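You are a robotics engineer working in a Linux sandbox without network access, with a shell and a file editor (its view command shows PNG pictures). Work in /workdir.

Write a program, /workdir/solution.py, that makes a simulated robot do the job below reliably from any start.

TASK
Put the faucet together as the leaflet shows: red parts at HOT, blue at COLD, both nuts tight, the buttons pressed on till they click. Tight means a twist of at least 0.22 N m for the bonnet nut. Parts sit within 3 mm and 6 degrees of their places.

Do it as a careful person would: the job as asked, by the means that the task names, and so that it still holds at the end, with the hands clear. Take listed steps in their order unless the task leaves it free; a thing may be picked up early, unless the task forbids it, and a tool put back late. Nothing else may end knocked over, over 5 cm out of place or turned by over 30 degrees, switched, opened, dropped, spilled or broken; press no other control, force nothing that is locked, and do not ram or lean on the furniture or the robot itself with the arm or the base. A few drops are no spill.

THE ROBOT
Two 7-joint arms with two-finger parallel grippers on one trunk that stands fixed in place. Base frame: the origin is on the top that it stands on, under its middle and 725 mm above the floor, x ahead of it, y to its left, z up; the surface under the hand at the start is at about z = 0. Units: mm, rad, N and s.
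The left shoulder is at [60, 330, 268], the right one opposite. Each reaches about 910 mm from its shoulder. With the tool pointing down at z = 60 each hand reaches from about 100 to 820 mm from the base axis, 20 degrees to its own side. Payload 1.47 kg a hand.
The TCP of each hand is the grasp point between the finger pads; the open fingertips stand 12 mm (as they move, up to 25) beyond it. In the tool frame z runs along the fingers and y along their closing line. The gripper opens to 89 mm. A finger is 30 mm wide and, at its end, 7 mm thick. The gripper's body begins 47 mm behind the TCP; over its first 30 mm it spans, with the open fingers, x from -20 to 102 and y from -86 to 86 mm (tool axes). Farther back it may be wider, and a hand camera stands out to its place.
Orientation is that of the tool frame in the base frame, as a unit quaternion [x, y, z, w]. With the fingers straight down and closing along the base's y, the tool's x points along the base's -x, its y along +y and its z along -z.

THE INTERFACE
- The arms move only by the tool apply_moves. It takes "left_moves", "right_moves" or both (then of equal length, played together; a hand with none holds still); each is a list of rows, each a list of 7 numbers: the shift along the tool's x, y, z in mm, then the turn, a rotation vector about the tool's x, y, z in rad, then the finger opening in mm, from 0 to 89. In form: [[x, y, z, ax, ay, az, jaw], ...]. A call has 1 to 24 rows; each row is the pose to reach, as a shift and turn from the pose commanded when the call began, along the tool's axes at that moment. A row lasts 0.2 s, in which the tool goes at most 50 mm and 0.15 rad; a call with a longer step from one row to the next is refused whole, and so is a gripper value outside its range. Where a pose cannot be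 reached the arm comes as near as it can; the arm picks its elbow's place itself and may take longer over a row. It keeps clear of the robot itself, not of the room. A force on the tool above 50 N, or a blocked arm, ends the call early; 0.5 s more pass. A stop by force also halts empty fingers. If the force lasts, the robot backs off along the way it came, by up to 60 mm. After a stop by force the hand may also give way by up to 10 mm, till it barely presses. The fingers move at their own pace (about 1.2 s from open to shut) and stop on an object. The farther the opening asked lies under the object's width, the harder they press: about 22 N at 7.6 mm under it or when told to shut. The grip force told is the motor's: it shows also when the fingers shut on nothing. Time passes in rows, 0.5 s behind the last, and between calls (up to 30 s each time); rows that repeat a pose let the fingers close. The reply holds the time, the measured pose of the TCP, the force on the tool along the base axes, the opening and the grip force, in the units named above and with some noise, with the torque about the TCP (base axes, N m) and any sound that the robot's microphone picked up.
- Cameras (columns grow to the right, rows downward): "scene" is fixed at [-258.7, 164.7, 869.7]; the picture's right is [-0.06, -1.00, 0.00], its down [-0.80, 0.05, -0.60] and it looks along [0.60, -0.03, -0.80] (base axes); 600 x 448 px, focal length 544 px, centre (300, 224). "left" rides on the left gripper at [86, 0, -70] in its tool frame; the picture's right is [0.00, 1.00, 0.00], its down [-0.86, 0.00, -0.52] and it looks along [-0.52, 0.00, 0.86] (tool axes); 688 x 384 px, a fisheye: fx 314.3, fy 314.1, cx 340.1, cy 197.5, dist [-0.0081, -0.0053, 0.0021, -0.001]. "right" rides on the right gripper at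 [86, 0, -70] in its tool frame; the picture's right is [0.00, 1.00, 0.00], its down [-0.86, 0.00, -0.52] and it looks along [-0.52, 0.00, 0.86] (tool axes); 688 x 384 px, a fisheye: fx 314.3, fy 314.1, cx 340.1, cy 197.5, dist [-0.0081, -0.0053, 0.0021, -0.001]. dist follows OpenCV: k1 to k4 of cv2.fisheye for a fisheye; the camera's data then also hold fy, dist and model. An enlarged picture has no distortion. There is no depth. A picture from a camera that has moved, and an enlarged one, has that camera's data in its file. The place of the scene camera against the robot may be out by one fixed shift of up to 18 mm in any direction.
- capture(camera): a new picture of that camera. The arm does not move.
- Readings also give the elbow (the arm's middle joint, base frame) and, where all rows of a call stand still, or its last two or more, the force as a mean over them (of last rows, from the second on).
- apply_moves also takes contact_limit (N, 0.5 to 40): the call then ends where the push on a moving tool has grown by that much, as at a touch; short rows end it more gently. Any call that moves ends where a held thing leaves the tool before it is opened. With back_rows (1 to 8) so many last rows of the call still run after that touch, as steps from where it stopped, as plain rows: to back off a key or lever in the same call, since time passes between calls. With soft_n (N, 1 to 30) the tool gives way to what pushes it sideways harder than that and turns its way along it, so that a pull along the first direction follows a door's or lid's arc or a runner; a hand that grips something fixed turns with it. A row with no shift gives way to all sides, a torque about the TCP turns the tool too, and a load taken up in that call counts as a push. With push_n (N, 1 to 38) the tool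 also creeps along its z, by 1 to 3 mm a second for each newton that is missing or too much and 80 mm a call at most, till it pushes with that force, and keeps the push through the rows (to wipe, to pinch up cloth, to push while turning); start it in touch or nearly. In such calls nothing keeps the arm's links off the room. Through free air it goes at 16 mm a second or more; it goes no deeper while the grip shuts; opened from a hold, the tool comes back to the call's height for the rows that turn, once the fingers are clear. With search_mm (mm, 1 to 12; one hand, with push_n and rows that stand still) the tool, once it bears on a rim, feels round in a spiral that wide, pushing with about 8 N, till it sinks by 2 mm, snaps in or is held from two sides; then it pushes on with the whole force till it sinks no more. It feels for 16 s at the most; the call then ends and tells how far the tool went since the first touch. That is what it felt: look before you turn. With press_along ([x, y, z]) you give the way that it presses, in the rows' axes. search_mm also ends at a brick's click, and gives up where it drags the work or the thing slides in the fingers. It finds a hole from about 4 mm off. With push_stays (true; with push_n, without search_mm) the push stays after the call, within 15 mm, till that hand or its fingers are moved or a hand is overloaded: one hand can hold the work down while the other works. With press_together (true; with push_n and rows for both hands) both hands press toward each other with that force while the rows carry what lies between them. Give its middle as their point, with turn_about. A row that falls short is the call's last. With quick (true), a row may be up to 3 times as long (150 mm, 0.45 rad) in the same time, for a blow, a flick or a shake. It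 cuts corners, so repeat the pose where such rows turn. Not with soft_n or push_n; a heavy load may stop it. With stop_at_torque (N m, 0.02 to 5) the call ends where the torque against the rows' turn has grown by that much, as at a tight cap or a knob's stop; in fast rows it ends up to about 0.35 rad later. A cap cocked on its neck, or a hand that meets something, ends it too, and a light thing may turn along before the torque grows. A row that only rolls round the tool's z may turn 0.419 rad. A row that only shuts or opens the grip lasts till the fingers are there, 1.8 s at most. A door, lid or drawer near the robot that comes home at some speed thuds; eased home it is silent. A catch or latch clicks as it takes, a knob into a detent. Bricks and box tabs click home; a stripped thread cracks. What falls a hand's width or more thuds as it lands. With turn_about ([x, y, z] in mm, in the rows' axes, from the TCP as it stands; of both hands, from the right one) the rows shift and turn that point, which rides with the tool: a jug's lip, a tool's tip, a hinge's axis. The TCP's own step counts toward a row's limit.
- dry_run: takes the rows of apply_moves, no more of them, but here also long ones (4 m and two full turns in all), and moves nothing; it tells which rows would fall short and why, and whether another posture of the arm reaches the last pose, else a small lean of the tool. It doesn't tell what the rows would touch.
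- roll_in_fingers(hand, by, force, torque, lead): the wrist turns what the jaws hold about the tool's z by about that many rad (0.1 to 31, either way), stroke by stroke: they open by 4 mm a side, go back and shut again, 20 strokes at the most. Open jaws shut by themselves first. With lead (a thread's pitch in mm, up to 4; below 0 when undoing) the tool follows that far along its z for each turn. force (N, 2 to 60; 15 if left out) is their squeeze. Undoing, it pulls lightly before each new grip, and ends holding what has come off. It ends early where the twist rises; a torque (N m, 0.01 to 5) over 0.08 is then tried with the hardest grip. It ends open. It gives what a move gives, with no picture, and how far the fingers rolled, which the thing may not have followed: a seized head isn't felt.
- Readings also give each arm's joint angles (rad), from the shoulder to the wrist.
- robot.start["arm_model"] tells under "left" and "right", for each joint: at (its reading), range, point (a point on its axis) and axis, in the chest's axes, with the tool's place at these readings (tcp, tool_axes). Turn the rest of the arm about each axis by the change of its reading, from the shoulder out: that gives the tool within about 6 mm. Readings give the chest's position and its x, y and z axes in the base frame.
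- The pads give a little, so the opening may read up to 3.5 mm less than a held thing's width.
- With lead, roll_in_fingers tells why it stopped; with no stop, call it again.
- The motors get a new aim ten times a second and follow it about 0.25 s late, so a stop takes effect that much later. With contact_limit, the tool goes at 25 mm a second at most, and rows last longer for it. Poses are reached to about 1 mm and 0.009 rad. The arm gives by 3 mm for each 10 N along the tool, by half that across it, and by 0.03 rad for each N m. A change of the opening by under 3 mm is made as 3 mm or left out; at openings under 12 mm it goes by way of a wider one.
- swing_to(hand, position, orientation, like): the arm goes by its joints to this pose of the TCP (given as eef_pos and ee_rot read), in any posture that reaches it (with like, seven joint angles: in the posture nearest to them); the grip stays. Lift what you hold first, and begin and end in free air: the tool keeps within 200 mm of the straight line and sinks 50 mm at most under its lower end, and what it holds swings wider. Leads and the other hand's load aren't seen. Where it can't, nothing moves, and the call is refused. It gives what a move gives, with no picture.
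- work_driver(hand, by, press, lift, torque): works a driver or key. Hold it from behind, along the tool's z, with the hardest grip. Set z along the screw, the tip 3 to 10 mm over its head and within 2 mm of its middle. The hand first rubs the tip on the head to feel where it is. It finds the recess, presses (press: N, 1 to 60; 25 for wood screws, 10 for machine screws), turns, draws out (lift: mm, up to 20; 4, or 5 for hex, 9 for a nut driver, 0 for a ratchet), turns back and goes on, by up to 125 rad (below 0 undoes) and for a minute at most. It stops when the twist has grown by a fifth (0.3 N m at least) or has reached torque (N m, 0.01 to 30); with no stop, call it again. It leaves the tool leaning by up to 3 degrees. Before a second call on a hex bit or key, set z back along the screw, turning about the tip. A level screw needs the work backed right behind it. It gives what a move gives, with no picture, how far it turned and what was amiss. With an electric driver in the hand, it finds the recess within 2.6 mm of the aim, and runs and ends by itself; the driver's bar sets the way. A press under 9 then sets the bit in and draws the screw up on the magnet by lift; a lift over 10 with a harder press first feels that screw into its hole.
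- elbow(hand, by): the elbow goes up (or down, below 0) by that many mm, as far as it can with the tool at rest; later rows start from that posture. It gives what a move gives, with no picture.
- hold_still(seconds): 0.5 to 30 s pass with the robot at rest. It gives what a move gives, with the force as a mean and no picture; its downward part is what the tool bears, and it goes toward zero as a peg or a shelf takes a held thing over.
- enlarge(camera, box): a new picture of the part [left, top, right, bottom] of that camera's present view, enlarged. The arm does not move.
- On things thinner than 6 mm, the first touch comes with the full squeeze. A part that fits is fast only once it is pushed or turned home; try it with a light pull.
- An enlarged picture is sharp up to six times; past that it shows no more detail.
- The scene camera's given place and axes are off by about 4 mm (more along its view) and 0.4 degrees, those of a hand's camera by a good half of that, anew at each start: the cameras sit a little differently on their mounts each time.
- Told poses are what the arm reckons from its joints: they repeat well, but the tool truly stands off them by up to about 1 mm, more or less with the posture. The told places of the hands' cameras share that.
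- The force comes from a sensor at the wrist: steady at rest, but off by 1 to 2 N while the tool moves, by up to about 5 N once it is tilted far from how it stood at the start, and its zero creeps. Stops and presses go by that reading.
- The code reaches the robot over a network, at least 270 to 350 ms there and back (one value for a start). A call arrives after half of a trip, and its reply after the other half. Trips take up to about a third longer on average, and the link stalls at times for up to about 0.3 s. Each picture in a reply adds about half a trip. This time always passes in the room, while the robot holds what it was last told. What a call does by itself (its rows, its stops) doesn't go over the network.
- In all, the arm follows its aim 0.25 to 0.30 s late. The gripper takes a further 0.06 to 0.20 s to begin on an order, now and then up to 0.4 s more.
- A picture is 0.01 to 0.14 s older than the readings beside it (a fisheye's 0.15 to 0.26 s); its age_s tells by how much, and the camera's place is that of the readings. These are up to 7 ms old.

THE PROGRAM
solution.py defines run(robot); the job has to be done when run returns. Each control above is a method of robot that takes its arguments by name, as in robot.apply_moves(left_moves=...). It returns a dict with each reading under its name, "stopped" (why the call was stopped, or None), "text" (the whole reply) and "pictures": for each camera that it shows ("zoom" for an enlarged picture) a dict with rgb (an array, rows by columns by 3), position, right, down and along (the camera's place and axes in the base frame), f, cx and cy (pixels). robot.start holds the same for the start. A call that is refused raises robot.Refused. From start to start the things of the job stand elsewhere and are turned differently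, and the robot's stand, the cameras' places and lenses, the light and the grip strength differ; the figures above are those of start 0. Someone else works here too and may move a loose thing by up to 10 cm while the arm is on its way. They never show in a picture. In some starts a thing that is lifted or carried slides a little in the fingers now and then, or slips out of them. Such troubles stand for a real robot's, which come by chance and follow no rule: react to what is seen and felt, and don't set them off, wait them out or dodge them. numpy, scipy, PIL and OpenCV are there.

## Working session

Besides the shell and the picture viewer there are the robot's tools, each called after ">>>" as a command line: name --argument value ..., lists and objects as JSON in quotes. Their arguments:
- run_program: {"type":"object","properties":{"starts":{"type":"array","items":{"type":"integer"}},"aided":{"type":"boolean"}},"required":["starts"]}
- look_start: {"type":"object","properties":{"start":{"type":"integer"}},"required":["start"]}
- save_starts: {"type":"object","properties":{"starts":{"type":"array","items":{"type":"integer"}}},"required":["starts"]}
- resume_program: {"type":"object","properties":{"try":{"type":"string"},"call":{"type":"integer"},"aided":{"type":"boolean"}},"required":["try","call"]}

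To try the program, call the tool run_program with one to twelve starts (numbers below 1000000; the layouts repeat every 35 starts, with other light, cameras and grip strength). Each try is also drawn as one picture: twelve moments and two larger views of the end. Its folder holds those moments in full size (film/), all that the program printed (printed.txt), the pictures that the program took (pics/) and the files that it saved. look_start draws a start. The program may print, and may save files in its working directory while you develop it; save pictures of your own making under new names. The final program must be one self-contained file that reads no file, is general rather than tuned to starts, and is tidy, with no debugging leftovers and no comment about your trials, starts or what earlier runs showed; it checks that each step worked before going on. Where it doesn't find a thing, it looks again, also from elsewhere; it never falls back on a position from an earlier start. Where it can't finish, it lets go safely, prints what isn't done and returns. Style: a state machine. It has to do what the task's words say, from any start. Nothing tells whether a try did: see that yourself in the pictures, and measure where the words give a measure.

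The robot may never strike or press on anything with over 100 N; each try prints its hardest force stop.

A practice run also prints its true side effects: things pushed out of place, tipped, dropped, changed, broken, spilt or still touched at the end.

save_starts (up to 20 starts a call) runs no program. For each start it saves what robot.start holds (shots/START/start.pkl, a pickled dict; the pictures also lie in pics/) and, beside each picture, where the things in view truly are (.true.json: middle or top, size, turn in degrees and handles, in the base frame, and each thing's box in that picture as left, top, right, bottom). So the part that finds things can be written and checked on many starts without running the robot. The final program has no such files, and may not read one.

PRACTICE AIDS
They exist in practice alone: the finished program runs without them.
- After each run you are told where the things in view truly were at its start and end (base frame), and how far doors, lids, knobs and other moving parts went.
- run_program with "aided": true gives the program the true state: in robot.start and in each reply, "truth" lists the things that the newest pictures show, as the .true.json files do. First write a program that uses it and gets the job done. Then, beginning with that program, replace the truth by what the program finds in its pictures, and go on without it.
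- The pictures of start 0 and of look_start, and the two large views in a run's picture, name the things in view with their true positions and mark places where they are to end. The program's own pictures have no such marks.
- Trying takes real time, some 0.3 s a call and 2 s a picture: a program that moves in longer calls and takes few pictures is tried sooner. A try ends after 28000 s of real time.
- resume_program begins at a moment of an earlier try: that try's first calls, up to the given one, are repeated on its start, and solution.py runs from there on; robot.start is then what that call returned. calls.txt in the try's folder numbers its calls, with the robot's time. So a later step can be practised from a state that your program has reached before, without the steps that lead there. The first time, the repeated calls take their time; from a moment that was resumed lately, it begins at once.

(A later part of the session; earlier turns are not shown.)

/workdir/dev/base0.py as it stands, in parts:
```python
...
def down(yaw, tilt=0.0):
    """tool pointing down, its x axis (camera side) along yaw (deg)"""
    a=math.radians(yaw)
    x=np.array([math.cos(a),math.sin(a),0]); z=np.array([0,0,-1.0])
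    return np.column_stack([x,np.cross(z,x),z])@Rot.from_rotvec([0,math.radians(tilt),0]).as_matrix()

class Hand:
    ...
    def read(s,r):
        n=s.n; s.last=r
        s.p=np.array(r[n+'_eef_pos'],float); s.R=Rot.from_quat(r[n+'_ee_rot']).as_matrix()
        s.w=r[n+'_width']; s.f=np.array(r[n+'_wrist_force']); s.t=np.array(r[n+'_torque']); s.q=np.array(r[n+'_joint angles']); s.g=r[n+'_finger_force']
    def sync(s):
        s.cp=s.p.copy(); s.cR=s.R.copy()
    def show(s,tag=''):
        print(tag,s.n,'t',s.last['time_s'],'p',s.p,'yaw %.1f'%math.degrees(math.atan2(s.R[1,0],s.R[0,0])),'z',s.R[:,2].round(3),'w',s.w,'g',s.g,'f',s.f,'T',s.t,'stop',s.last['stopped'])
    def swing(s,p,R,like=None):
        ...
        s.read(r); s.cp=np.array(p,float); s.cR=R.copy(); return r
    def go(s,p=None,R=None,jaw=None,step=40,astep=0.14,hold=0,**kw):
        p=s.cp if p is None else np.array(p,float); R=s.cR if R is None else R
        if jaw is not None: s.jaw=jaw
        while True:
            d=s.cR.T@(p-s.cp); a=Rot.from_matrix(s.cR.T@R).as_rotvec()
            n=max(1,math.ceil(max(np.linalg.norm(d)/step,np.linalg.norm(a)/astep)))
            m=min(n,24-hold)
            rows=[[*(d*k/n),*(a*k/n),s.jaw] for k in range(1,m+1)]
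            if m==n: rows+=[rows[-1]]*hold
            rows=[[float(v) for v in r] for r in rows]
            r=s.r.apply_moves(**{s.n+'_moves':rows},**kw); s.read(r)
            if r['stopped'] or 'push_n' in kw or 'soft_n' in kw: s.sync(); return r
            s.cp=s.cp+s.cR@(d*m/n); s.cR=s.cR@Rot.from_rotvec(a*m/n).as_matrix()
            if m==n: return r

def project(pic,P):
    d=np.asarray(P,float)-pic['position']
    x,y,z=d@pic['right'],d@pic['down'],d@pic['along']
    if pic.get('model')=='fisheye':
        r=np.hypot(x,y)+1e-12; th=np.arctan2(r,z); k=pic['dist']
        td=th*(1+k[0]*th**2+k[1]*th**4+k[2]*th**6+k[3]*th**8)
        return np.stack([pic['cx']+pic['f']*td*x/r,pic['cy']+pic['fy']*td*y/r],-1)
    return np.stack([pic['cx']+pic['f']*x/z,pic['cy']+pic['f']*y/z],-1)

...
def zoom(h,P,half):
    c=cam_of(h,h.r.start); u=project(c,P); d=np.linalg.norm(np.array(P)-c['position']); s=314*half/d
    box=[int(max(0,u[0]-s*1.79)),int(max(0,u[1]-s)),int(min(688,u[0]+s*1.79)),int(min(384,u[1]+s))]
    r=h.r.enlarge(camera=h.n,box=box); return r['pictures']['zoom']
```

```bash
cd /workdir; cat > dev/sheet.py <<'E'
import sys,glob
from PIL import Image, ImageDraw
# usage: sheet.py out cols cellw files...
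out,cols,w=sys.argv[1],int(sys.argv[2]),int(sys.argv[3]); fs=sys.argv[4:]
ims=[Image.open(f).convert('RGB') for f in fs]
ims=[im.resize((w,int(im.height*w/im.width)),Image.LANCZOS) for im in ims]
h=max(i.height for i in ims); rows=(len(ims)+cols-1)//cols
S=Image.new('RGB',(cols*w,rows*h))
for i,im in enumerate(ims):
    ImageDraw.Draw(im).text((3,3),fs[i].split('/')[-1],fill=(0,255,0)); S.paste(im,((i%cols)*w,(i//cols)*h))
S.save('/workdir/pics/'+out+'.png')
E
cat runs/003_start0/calls.txt; ls runs/003_start0/pics/*.png; head -12 runs/003_start0/printed.txt; python3 dev/sheet.py a 3 560 $(ls runs/003_start0/pics/*zoom.png | grep -v XXX | sed -n '1,2p;4,7p')
```

```text
1 1.9 s apply_moves
2 2.3 s capture
3 2.8 s enlarge
4 3.4 s enlarge
5 3.9 s enlarge
6 5.8 s apply_moves
7 6.2 s enlarge
8 7.8 s apply_moves
9 8.1 s enlarge
10 11.6 s apply_moves
11 11.9 s enlarge
12 13.2 s apply_moves
13 13.7 s enlarge
14 16.4 s apply_moves
15 19.0 s apply_moves
runs/003_start0/pics/000_left.png
runs/003_start0/pics/000_right.png
runs/003_start0/pics/000_scene.png
runs/003_start0/pics/002_left.png
runs/003_start0/pics/003_zoom.png
runs/003_start0/pics/004_zoom.png
runs/003_start0/pics/005_zoom.png
runs/003_start0/pics/008_zoom.png
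runs/003_start0/pics/010_zoom.png
runs/003_start0/pics/013_zoom.png
runs/003_start0/pics/015_zoom.png
2.1078953742980957 time_s: 1.9
left_eef_pos: [379.4, 100.0, 199.0]
left_ee_rot: [0.0, 1.0, 0.002, -0.001]
left_wrist_force: [-0.1, 0.4, 0.0]
left_torque: [-0.05, -0.02, 0.0]
left_width: 89.0
left_finger_force: 0.0
left_joint angles: [0.764, -0.22, -0.134, 2.356, -0.035, 1.005, -2.489]
left_elbow: [56.0, 344.1, 565.0]
right_eef_pos: [379.0, -97.3, 378.0]
right_ee_rot: [0.0, 1.0, 0.0, 0.0]
right_wrist_force: [0.1, -0.1, 0.1]
```

View /workdir/pics/a.png

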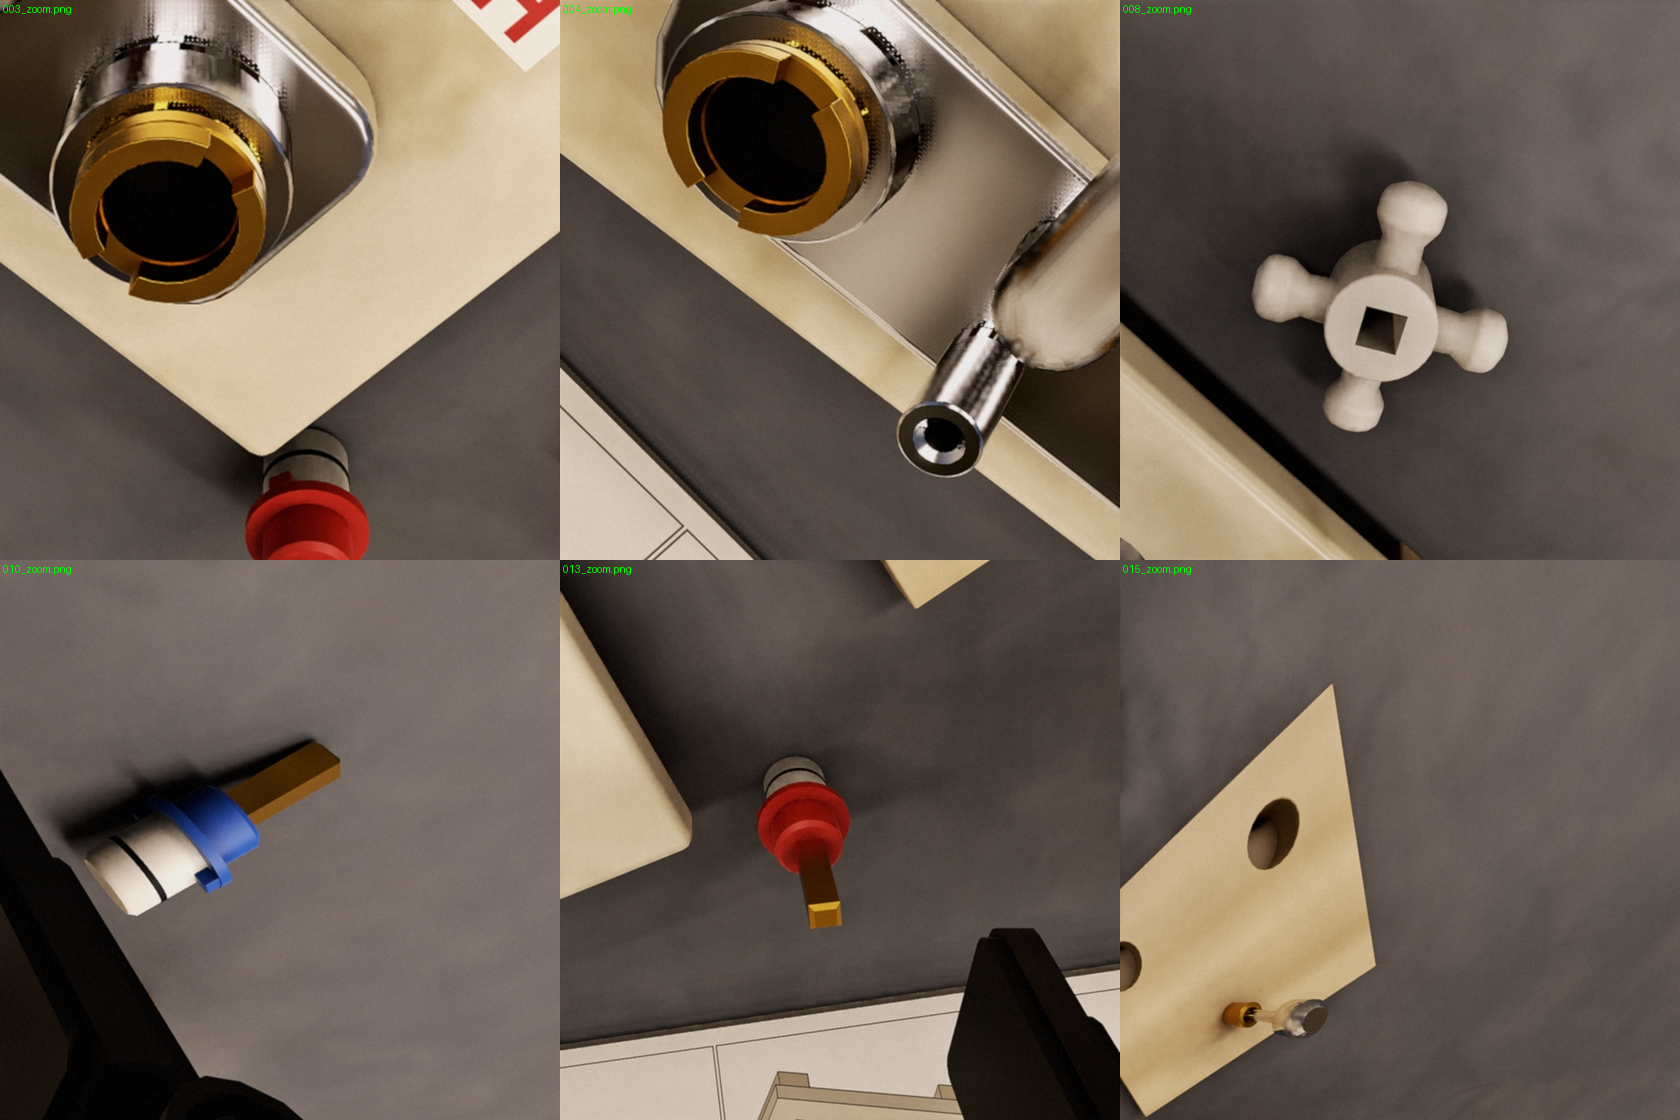

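View /workdir/runs/003_start0/film.png

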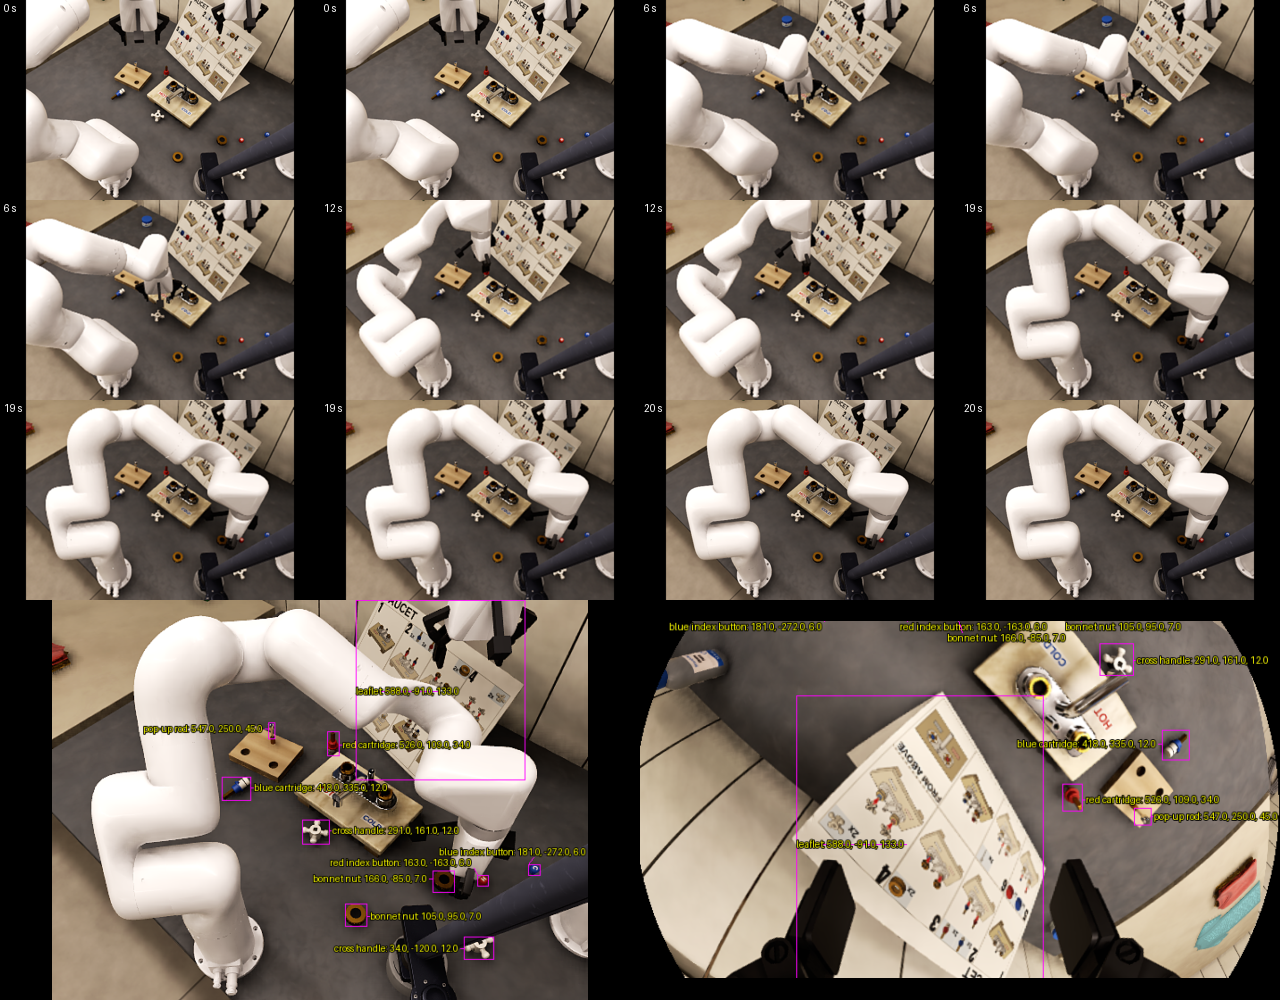

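```bash
cd /workdir/dev; python3 - <<'E'
s=open('base0.py').read()
a=s.index("    def go(s"); b=s.index("def project")
s=s[:a]+'''    def az(s,p):
        return math.atan2(p[1]-(330 if s.n=='left' else -330),p[0]-60)
    def extra(s,r):
        std=('time_s','left_','right_','chest','left joints','right joints')
        return [l for l in r['text'].split('\\n') if not l.startswith(std)]
    def go(s,p=None,R=None,jaw=None,step=40,astep=0.14,hold=0,tag='',quiet=False,**kw):
        p=s.cp if p is None else np.array(p,float); R=s.cR if R is None else R
        if jaw is not None: s.jaw=jaw
        yaw=lambda R: math.atan2(R[1,1],R[0,1])+math.pi/2
        wrap=lambda a:(a+math.pi)%(2*math.pi)-math.pi
        sg=1 if s.n=='left' else -1
        dy=wrap(yaw(R)-yaw(s.cR)); 
        q7=sg*s.q[6]+dy-wrap(s.az(p)-s.az(s.cp))
        if q7>math.pi: dy-=2*math.pi
        if q7<-math.pi: dy+=2*math.pi
        Rz=lambda a:Rot.from_rotvec([0,0,a]).as_matrix()
        rest=Rot.from_matrix((Rz(dy)@s.cR).T@R).as_rotvec()
        n=max(1,math.ceil(max(np.linalg.norm(p-s.cp)/step,(abs(dy)+np.linalg.norm(rest))/astep)))
        path=[(s.cp+(p-s.cp)*k/n,Rz(dy*k/n)@s.cR@Rot.from_rotvec(rest*k/n).as_matrix()) for k in range(1,n+1)]
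        path+=[path[-1]]*hold
        while path:
            part,path=path[:20],path[20:]
            rows=[[float(v) for v in [*(s.cR.T@(a-s.cp)),*Rot.from_matrix(s.cR.T@b).as_rotvec(),s.jaw]] for a,b in part]
            r=s.r.apply_moves(**{s.n+'_moves':rows},**kw); s.read(r)
            s.cp,s.cR=part[-1]
            err=np.linalg.norm(s.p-s.cp); ae=Rot.from_matrix(s.cR.T@s.R).magnitude()
            if not quiet or r['stopped']: s.show(tag); 
            if s.extra(r): print('   ',s.extra(r))
            if r['stopped'] or 'push_n' in kw or 'soft_n' in kw or err>6 or ae>0.05: s.sync(); break
        return r
    def exact(s,p,R,n=2):
        for i in range(n):
            s.go(s.cp+np.array(p)-s.p,R@s.R.T@s.cR,tag='fix',hold=1)

'''+s[b:]
s=s.replace("box=[int(max(0,u[0]-s*1.79)),int(max(0,u[1]-s)),int(min(688,u[0]+s*1.79)),int(min(384,u[1]+s))]","s=min(s,190);u=np.clip(u,[s,s],[688-s,384-s]);box=[int(u[0]-s),int(u[1]-s),int(u[0]+s),int(u[1]+s)]")
s=s.replace("'stop',s.last['stopped'])","'q',s.q.round(2),s.last['stopped'] or '')")
s+='''
def view(h,P,yaw,dist=150,half=30,off=0):
    """put the camera axis through P at that distance"""
    R=down(yaw); c=np.array([86,0,-70.]); a=np.array([-0.518,0,0.855])
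    h.go(np.array(P)-R@(c+a*dist+np.array([off,0,0])),R); return zoom(h,P,half)
'''
open('base0.py','w').write(s)
E
cat > e2.py <<'E'
def run(robot):
    L=Hand(robot,'left'); Rr=Hand(robot,'right')
    Rr.go([300,-400,350],down(-150))
    L.go([400,200,300],down(250))
    for yaw in (250,330,410):
        L.go([400,150,250],down(yaw))
        R=down(yaw); L.go(np.array([410,90,170])-R@np.array([20,0,0]),R)
        robot.capture(camera='left')
        for P,half in (([447,103,75],28),([372,35,75],28),([420,55,90],20),([400,80,60],90)): zoom(L,P,half)
    L.go([200,200,250],down(0))
    view(L,[105,95,7],0,half=25)
    view(L,[105,95,7],90,half=25)
    view(L,[163,-163,6],30,half=16)
    L.go([250,0,200]);
    print(robot.dry_run(left_moves=[[0,0,0,0,0,3.0,89],[0,0,0,0,0,6.0,89]])['text'])
    print(robot.dry_run(left_moves=[[0,0,100,0,0,0,89],[-250,0,100,0,0,0,89],[700,0,100,0,0,0,89]]))
    # finger depth against opening
    L.go([300,330,120],down(0))
    for w in (89,60,38,20,8,0):
        L.go([300,330,40],jaw=w,hold=6)
        robot.capture(camera='left')
        L.go([300,330,5],step=2,contact_limit=3,tag='touch %d'%w)
        L.read(robot.hold_still(seconds=0.5)); L.show('rest')
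        L.go(L.p+[0,0,10])
E
cat base0.py e2.py > ../solution.py
```

```text
(no output)
```

>>> run_program --starts '[0]'

```text
start 0: the program ran to its end; ended at 104 s after 66 calls; force stops 0; side effects: none; picture: runs/004_start0/film.png
truly, at the start (base frame, mm): red cartridge middle [526.0, 109.0, 34.0], turned 118.0 degrees; cross handle middle [291.0, 161.0, 12.0], turned 167.0 degrees; blue cartridge middle [418.0, 335.0, 12.0], turned -148.0 degrees; cross handle middle [34.0, -120.0, 12.0], turned -73.0 degrees; pop-up rod middle [547.0, 250.0, 45.0], turned -124.0 degrees; bonnet nut middle [105.0, 95.0, 7.0], turned 137.0 degrees; red index button middle [163.0, -163.0, 6.0], turned 124.0 degrees; bonnet nut middle [166.0, -85.0, 7.0], turned -114.0 degrees; blue index button middle [181.0, -272.0, 6.0], turned 154.0 degrees; leaflet middle [588.0, -91.0, 133.0], turned -149.0 degrees; drilled block middle [523.0, 267.0, 20.0], turned -124.0 degrees
truly, at the end (base frame, mm): red cartridge middle [526.0, 109.0, 34.0], turned 118.0 degrees; cross handle middle [291.0, 161.0, 12.0], turned 167.0 degrees; blue cartridge middle [418.0, 335.0, 12.0], turned -148.0 degrees; cross handle middle [34.0, -120.0, 12.0], turned -73.0 degrees; pop-up rod middle [547.0, 250.0, 45.0], turned -124.0 degrees; bonnet nut middle [105.0, 95.0, 7.0], turned 137.0 degrees; red index button middle [163.0, -163.0, 6.0], turned 124.0 degrees; bonnet nut middle [166.0, -85.0, 7.0], turned -114.0 degrees; blue index button middle [181.0, -272.0, 6.0], turned 154.0 degrees; drilled block middle [523.0, 267.0, 20.0], turned -124.0 degrees; chrome polish bottle middle [247.0, -530.0, 85.0], turned -135.0 degrees
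on the tool changed by as much as was asked; the commanded pose now lies on the row's line, as far along as the tool got"]
rest left t 86.2 p [300.3 330.   25.1] yaw 0.1 z [-0.002 -0.002 -1.   ] w 19.8 g 0.0 f [-0.3  0.1  0.4] T [ 0.   -0.03  0.01] q [-2.    1.38  1.61  2.92 -1.49  1.4   0.92] 
 left t 87.3 p [300.2 330.   35. ] yaw 0.1 z [ 0.    -0.002 -1.   ] w 19.8 g 0.1 f [-0.1  0.2  0.1] T [-0.02 -0.02  0.  ] q [-2.01  1.39  1.66  2.92 -1.44  1.41  0.91] 
 left t 89.6 p [300.2 330.1  40. ] yaw 0.1 z [-0.002 -0.002 -1.   ] w 8.0 g 0.1 f [-0.3  0.2  0. ] T [-0.02 -0.06 -0.01] q [-2.01  1.39  1.69  2.92 -1.42  1.42  0.91] 
touch 8 left t 93.1 p [299.9 329.7  24.9] yaw 0.1 z [-0.002 -0.002 -1.   ] w 8.0 g 0.1 f [-0.4 -0.1  0.8] T [ 0.02 -0.07  0.  ] q [-2.    1.38  1.61  2.92 -1.48  1.39  0.92] stopped in row 10 (left hand): the force on the tool changed by as much as was asked; the commanded pose now lies on the row's line, as far along as the tool got
    ["stopped in row 10 (left hand): the force on the tool changed by as much as was asked; the commanded pose now lies on the row's line, as far along as the tool got"]
rest left t 94.4 p [299.9 329.7  24.9] yaw 0.1 z [-0.002 -0.002 -1.   ] w 8.0 g 0.1 f [-0.6  0.   0.6] T [ 0.02 -0.06  0.01] q [-2.    1.38  1.61  2.92 -1.48  1.39  0.92] 
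 left t 95.6 p [300.  329.8  34.8] yaw 0.1 z [ 0.    -0.002 -1.   ] w 8.0 g 0.0 f [-0.3  0.   0. ] T [ 0.   -0.04  0.  ] q [-2.01  1.38  1.66  2.92 -1.44  1.4   0.91] 
 left t 97.9 p [299.8 330.7  40.4] yaw 0.1 z [-0.002 -0.002 -1.   ] w 0.0 g 17.9 f [-0.2  0.1 -0.1] T [-0.01 -0.03  0.  ] q [-2.02  1.39  1.69  2.92 -1.41  1.41  0.91] 
touch 0 left t 101.4 p [299.9 330.3  24.3] yaw 0.1 z [-0.002 -0.002 -1.   ] w 0.0 g 17.8 f [-0.5 -0.1  0.7] T [ 0.   -0.03  0.  ] q [-2.    1.37  1.61  2.92 -1.48  1.38  0.92] stopped in row 10 (left hand): the force on the tool changed by as much as was asked; the commanded pose now lies on the row's line, as far along as the tool got
    ["stopped in row 10 (left hand): the force on the tool changed by as much as was asked; the commanded pose now lies on the row's line, as far along as the tool got"]
rest left t 102.8 p [300.  330.3  24.3] yaw 0.1 z [-0.002 -0.002 -1.   ] w 0.0 g 18.0 f [-0.4  0.   0.3] T [ 0.   -0.04  0.01] q [-2.    1.37  1.61  2.92 -1.48  1.38  0.92] 
 left t 103.9 p [300.1 330.6  34.1] yaw 0.1 z [ 0.    -0.002 -1.   ] w 0.0 g 17.9 f [-0.4  0.   0.1] T [ 0.   -0.07  0.  ] q [-2.01  1.37  1.66  2.92 -1.44  1.4   0.91]
```

```bash
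cd /workdir; cat runs/004_start0/printed.txt | cut -c1-330 | head -24; ls runs/004_start0/pics/*.png | xargs -n1 basename | tr '\n' ' '
```

```text
 right t 4.8 p [ 341.1 -241.6  364.2] yaw 22.8 z [ 0.002  0.    -1.   ] w 89.0 g 0.1 f [ 0.4 -0.1 -0.8] T [0.03 0.05 0.  ] q [ 0.21 -0.61  0.06  2.2   0.04  1.56 -0.14] 
 right t 9.7 p [ 304.2 -385.5  350.9] yaw -134.2 z [ 0.  0. -1.] w 89.0 g 0.1 f [ 0.2  0.2 -0.6] T [0.   0.03 0.  ] q [-0.65 -0.81  0.26  2.32  0.18  1.61  1.87] 
 right t 11.0 p [ 300.6 -399.9  350.1] yaw -149.9 z [ 0.004  0.001 -1.   ] w 89.0 g 0.1 f [ 0.5 -0.2 -0.2] T [0.02 0.08 0.  ] q [-0.75 -0.82  0.27  2.32  0.2   1.62  2.07] 
 left t 13.8 p [400.  199.9 299.4] yaw -110.0 z [ 0.003  0.002 -1.   ] w 89.0 g 0.0 f [ 0.  -0.2  0.2] T [0.02 0.   0.  ] q [ 0.44 -0.39 -0.06  2.22 -0.03  1.31 -1.53] 
 left t 15.2 p [400.1 149.9 250.2] yaw -110.0 z [-0.002  0.003 -1.   ] w 89.0 g 0.1 f [0.2 0.  0. ] T [0.   0.03 0.  ] q [ 0.48 -0.3   0.01  2.28  0.    1.16 -1.44] 
 left t 16.8 p [416.9 108.4 170.1] yaw -110.0 z [-0.005  0.004 -1.   ] w 89.0 g 0.1 f [0.  0.  0.1] T [0.01 0.01 0.  ] q [ 0.5  -0.09  0.05  2.31  0.    0.92 -1.37] 
 left t 22.4 p [399.4 150.3 250.1] yaw -30.1 z [ 0.006 -0.002 -1.   ] w 89.0 g 0.1 f [0.2 0.  0. ] T [0.   0.02 0.  ] q [ 0.34 -0.31  0.13  2.29  0.04  1.15 -0.08] 
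 left t 23.9 p [392.2  99.4 170.1] yaw -30.3 z [-0.002 -0.001 -1.   ] w 89.0 g 0.0 f [-0.1 -0.1  0.2] T [0.01 0.   0.  ] q [ 0.39 -0.14  0.22  2.37  0.04  0.92  0.05] 
 left t 29.5 p [399.6 150.6 250.1] yaw 50.1 z [ 0.002 -0.004 -1.   ] w 89.0 g 0.0 f [ 0.2 -0.1  0. ] T [0.02 0.02 0.  ] q [ 0.19 -0.32  0.27  2.29  0.09  1.16  1.28] 
 left t 31.0 p [397.1  74.2 170.5] yaw 50.1 z [-0.002 -0.001 -1.   ] w 89.0 g 0.1 f [-0.2 -0.3  0.4] T [ 0.03 -0.03  0.  ] q [ 0.24 -0.09  0.4   2.31  0.05  0.92  1.48] 
 left t 36.2 p [199.4 200.6 249.4] yaw 0.1 z [ 0.    -0.002 -1.   ] w 89.0 g 0.0 f [0.2 0.3 0.3] T [-0.02  0.03  0.  ] q [ 0.55 -1.09  0.13  2.75  0.12  1.48  0.6 ] 
 left t 38.5 p [96.9 95.4 65.4] yaw 0.1 z [-0.002 -0.    -1.   ] w 89.0 g 0.1 f [ 0.1 -0.2  0.5] T [ 0.    0.   -0.01] q [ 0.83 -0.63  0.76  3.01  0.66  0.73  0.97] 
 left t 42.4 p [104.7  86.8  65.2] yaw 90.2 z [ 0.    -0.003 -1.   ] w 89.0 g 0.1 f [0.  0.1 0. ] T [-0.03  0.    0.  ] q [ 0.64 -0.66  0.94  2.96  0.79  0.78  2.41] 
 left t 45.7 p [ 155.9 -167.3   63.5] yaw 30.0 z [-0.003  0.003 -1.   ] w 89.0 g 0.0 f [0.  0.2 0.4] T [-0.03  0.01  0.01] q [ 0.5   0.58  0.94  2.05 -0.64  0.84  2.34] 
 left t 48.3 p [249.6  -0.3 200. ] yaw 30.1 z [ 0.003 -0.01  -1.   ] w 89.0 g 0.0 f [-0.1  0.2  0.3] T [-0.03 -0.02 -0.01] q [-0.93  0.58  2.1   2.38 -0.55  1.13  2.02] 
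left hand would fall short: row 2 (row 2: joint 2, 7 at its end (1 is at the shoulder); short by 1.0 mm and 0.279 rad; another posture of the arm reaches the last pose)
{'stopped': None, 'text': 'left hand would fall short: row 3 (row 3: the arm is stretched; short by 89.0 mm and 0.0 rad; no clear posture reaches the last pose from here)', 'left hand would fall short': 'row 3 (row 3: the arm is stretched; short by 89.0 mm and 0.0 rad; no clear posture reaches the last pose from here)', 'picture
 left t 52.2 p [299.7 330.4 119.4] yaw 0.1 z [-0.002 -0.002 -1.   ] w 89.0 g 0.1 f [0.  0.3 0.3] T [-0.04 -0.02  0.  ] q [-1.99  1.47  2.03  2.85 -1.1   1.6   0.9 ] 
 left t 54.7 p [300.4 329.9  39.7] yaw 0.1 z [-0.002 -0.002 -1.   ] w 89.0 g 0.1 f [0.  0.2 0.2] T [-0.03  0.    0.01] q [-2.01  1.44  1.68  2.92 -1.43  1.46  0.92] 
touch 89 left t 59.5 p [300.4 330.2  12.2] yaw 0.1 z [-0.002 -0.    -1.   ] w 89.0 g 0.1 f [-0.5 -0.2  1. ] T [ 0.02 -0.04  0.01] q [-1.99  1.41  1.54  2.92 -1.56  1.41  0.93] stopped in row 16 (left hand): the force on the tool changed by as much as was asked; the commanded pose now lies on the row's line, as far along as the t
    ["stopped in row 16 (left hand): the force on the tool changed by as much as was asked; the commanded pose now lies on the row's line, as far along as the tool got"]
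rest left t 60.9 p [300.4 330.2  12.3] yaw 0.2 z [-0.002 -0.002 -1.   ] w 89.0 g 0.0 f [-0.4  0.1  0.7] T [ 0.01 -0.02  0.02] q [-1.99  1.41  1.54  2.92 -1.56  1.41  0.93] 
 left t 62.0 p [300.3 330.   22. ] yaw 0.1 z [ 0.    -0.002 -1.   ] w 89.0 g 0.0 f [ 0.   0.2 -0.1] T [-0.02  0.    0.  ] q [-2.    1.41  1.59  2.92 -1.51  1.42  0.92] 
 left t 64.3 p [300.  330.1  39.9] yaw 0.1 z [-0.002 -0.002 -1.   ] w 60.2 g 0.1 f [-0.2  0.3 -0.1] T [-0.04 -0.02 -0.01] q [-2.01  1.42  1.68  2.92 -1.43  1.45  0.91] 
000_left.png 000_right.png 000_scene.png 009_left.png 010_zoom.png 011_zoom.png 012_zoom.png 013_zoom.png 017_left.png 018_zoom.png 019_zoom.png 020_zoom.png 021_zoom.png 025_left.png 026_zoom.png 027_zoom.png 028_zoom.png 029_zoom.png 033_zoom.png 036_zoom.png 038_zoom.png 046_left.png 052_left.png 058_left.png 065_left.png 071_left.png 078_left.png 
```

```bash
cd /workdir; grep -E '^(rest)' runs/004_start0/printed.txt | cut -c1-110; cd runs/004_start0/pics; python3 /workdir/dev/sheet.py a 4 420 010_zoom.png 011_zoom.png 012_zoom.png 013_zoom.png 026_zoom.png 027_zoom.png 028_zoom.png 029_zoom.png 033_zoom.png 038_zoom.png 046_left.png 065_left.png
```

```text
rest left t 60.9 p [300.4 330.2  12.3] yaw 0.2 z [-0.002 -0.002 -1.   ] w 89.0 g 0.0 f [-0.4  0.1  0.7] T [ 0.
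rest left t 69.5 p [300.2 330.3  20.9] yaw 0.1 z [-0.002 -0.002 -1.   ] w 60.2 g 0.0 f [-0.4  0.   0.6] T [ 0.
rest left t 78.0 p [299.4 329.5  24.2] yaw 0.1 z [-0.002 -0.002 -1.   ] w 38.1 g 0.1 f [-0.3  0.   0.4] T [ 0.
rest left t 86.2 p [300.3 330.   25.1] yaw 0.1 z [-0.002 -0.002 -1.   ] w 19.8 g 0.0 f [-0.3  0.1  0.4] T [ 0.
rest left t 94.4 p [299.9 329.7  24.9] yaw 0.1 z [-0.002 -0.002 -1.   ] w 8.0 g 0.1 f [-0.6  0.   0.6] T [ 0.0
rest left t 102.8 p [300.  330.3  24.3] yaw 0.1 z [-0.002 -0.002 -1.   ] w 0.0 g 18.0 f [-0.4  0.   0.3] T [ 0
```

View /workdir/pics/a.png

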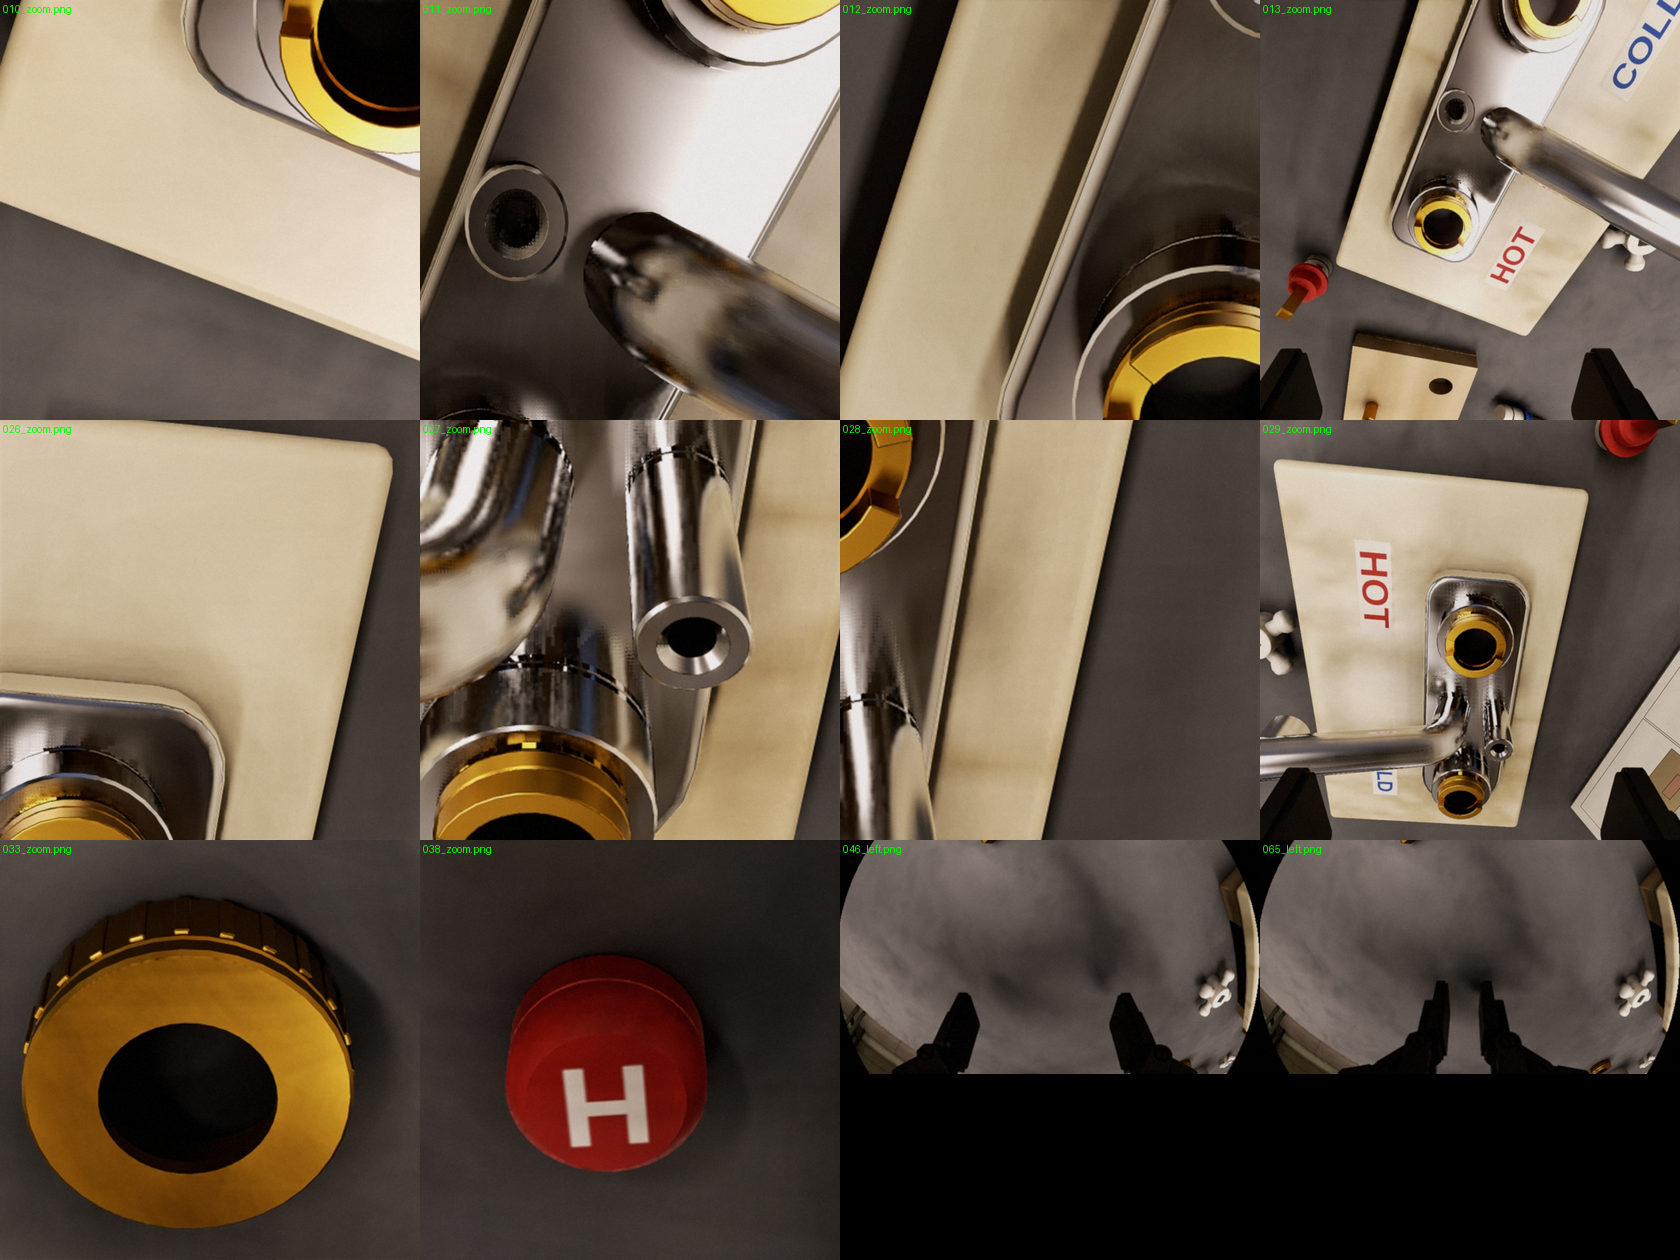

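```bash
cd /workdir/dev; cat > util.py <<'E'
import json, numpy as np, cv2
from PIL import Image
def load(path):
    path=path.replace('.png','')
    p=json.load(open(path+'.json'))
    for k in('position','right','down','along'): p[k]=np.array(p[k],float)
    p['rgb']=np.array(Image.open(path+'.png').convert('RGB')); return p
def ray(p,u):
    x=(u[0]-p['cx'])/p['f']; y=(u[1]-p['cy'])/p.get('fy',p['f'])
    if p.get('model')=='fisheye':
        td=np.hypot(x,y); th=td; k=p['dist']
        for i in range(8): th=td/(1+k[0]*th**2+k[1]*th**4+k[2]*th**6+k[3]*th**8)
        d=np.sin(th)*(x*p['right']+y*p['down'])/td+np.cos(th)*p['along']
    else: d=x*p['right']+y*p['down']+p['along']
    return d/np.linalg.norm(d)
def tri(obs):
    A=np.zeros((3,3));b=np.zeros(3)
    for p,u in obs:
        d=ray(p,u);M=np.eye(3)-np.outer(d,d);A+=M;b+=M@p['position']
    X=np.linalg.solve(A,b)
    return X.round(1),[round(float(np.linalg.norm(np.cross(X-p['position'],ray(p,u)))),1) for p,u in obs]
def onz(p,u,z):
    d=ray(p,u);return (p['position']+d*(z-p['position'][2])/d[2]).round(1)
E
python3 - <<'E'
from util import *
R='/workdir/runs/004_start0/pics/'
a,b=load(R+'013_zoom'),load(R+'029_zoom'); k=688/420
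c,d=load('/workdir/runs/003_start0/pics/003_zoom'),load('/workdir/runs/003_start0/pics/004_zoom'); m=688/560
s=load('/workdir/runs/002_start0/pics/006_zoom')
K=lambda x,y,k=k:(x*k,y*k)
print('hot',tri([(a,K(181,226)),(b,K(217,230)),(c,K(167,217,m))]),tri([(a,K(181,226)),(b,K(217,230)),(s,(250,95))]))
print('cold',tri([(b,K(201,381)),(d,K(200,142,m))]))
print('tube',tri([(a,K(195,110)),(b,K(238,328)),(d,K(379,439,m))]))
print('corner hot back',tri([(a,K(76,264)),(b,K(329,70)),(c,K(262,458,m))]))
print('corner hot front',tri([(a,K(266,337)),(b,K(13,39))]))
z=47
for u in [(43,180),(217,34),(545,247),(393,418)]: print('scene corner',onz(s,u,z))
print('spout end',[onz(s,(205,205),z) for z in (110,120,130,140)])
E
cd ../runs/004_start0/pics; python3 /workdir/dev/sheet.py a 2 688 021_zoom.png 019_zoom.png
```

```text
hot (array([412.2,  83.3,  81.1]), [2.6, 2.7, 1.1]) (array([411.6,  78.1,  82.7]), [4.7, 7.1, 10.2])
cold (array([339.7,  13.2,  81.7]), [1.7, 1.7])
tube (array([388.4,  36.9,  91.5]), [2.6, 3.3, 2.0])
corner hot back (array([493.5,  97.6,  41.1]), [1.9, 2.8, 2.0])
corner hot front (array([391.1, 200.5,  43.4]), [2.2, 2.2])
scene corner [385.7 184.3  47. ]
scene corner [489.3  78.7  47. ]
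scene corner [323.9 -86.2  47. ]
scene corner [222.1  10.7  47. ]
spout end [array([315.5, 100.9, 110. ]), array([307.9, 101.7, 120. ]), array([300.3, 102.6, 130. ]), array([292.8, 103.4, 140. ])]
```

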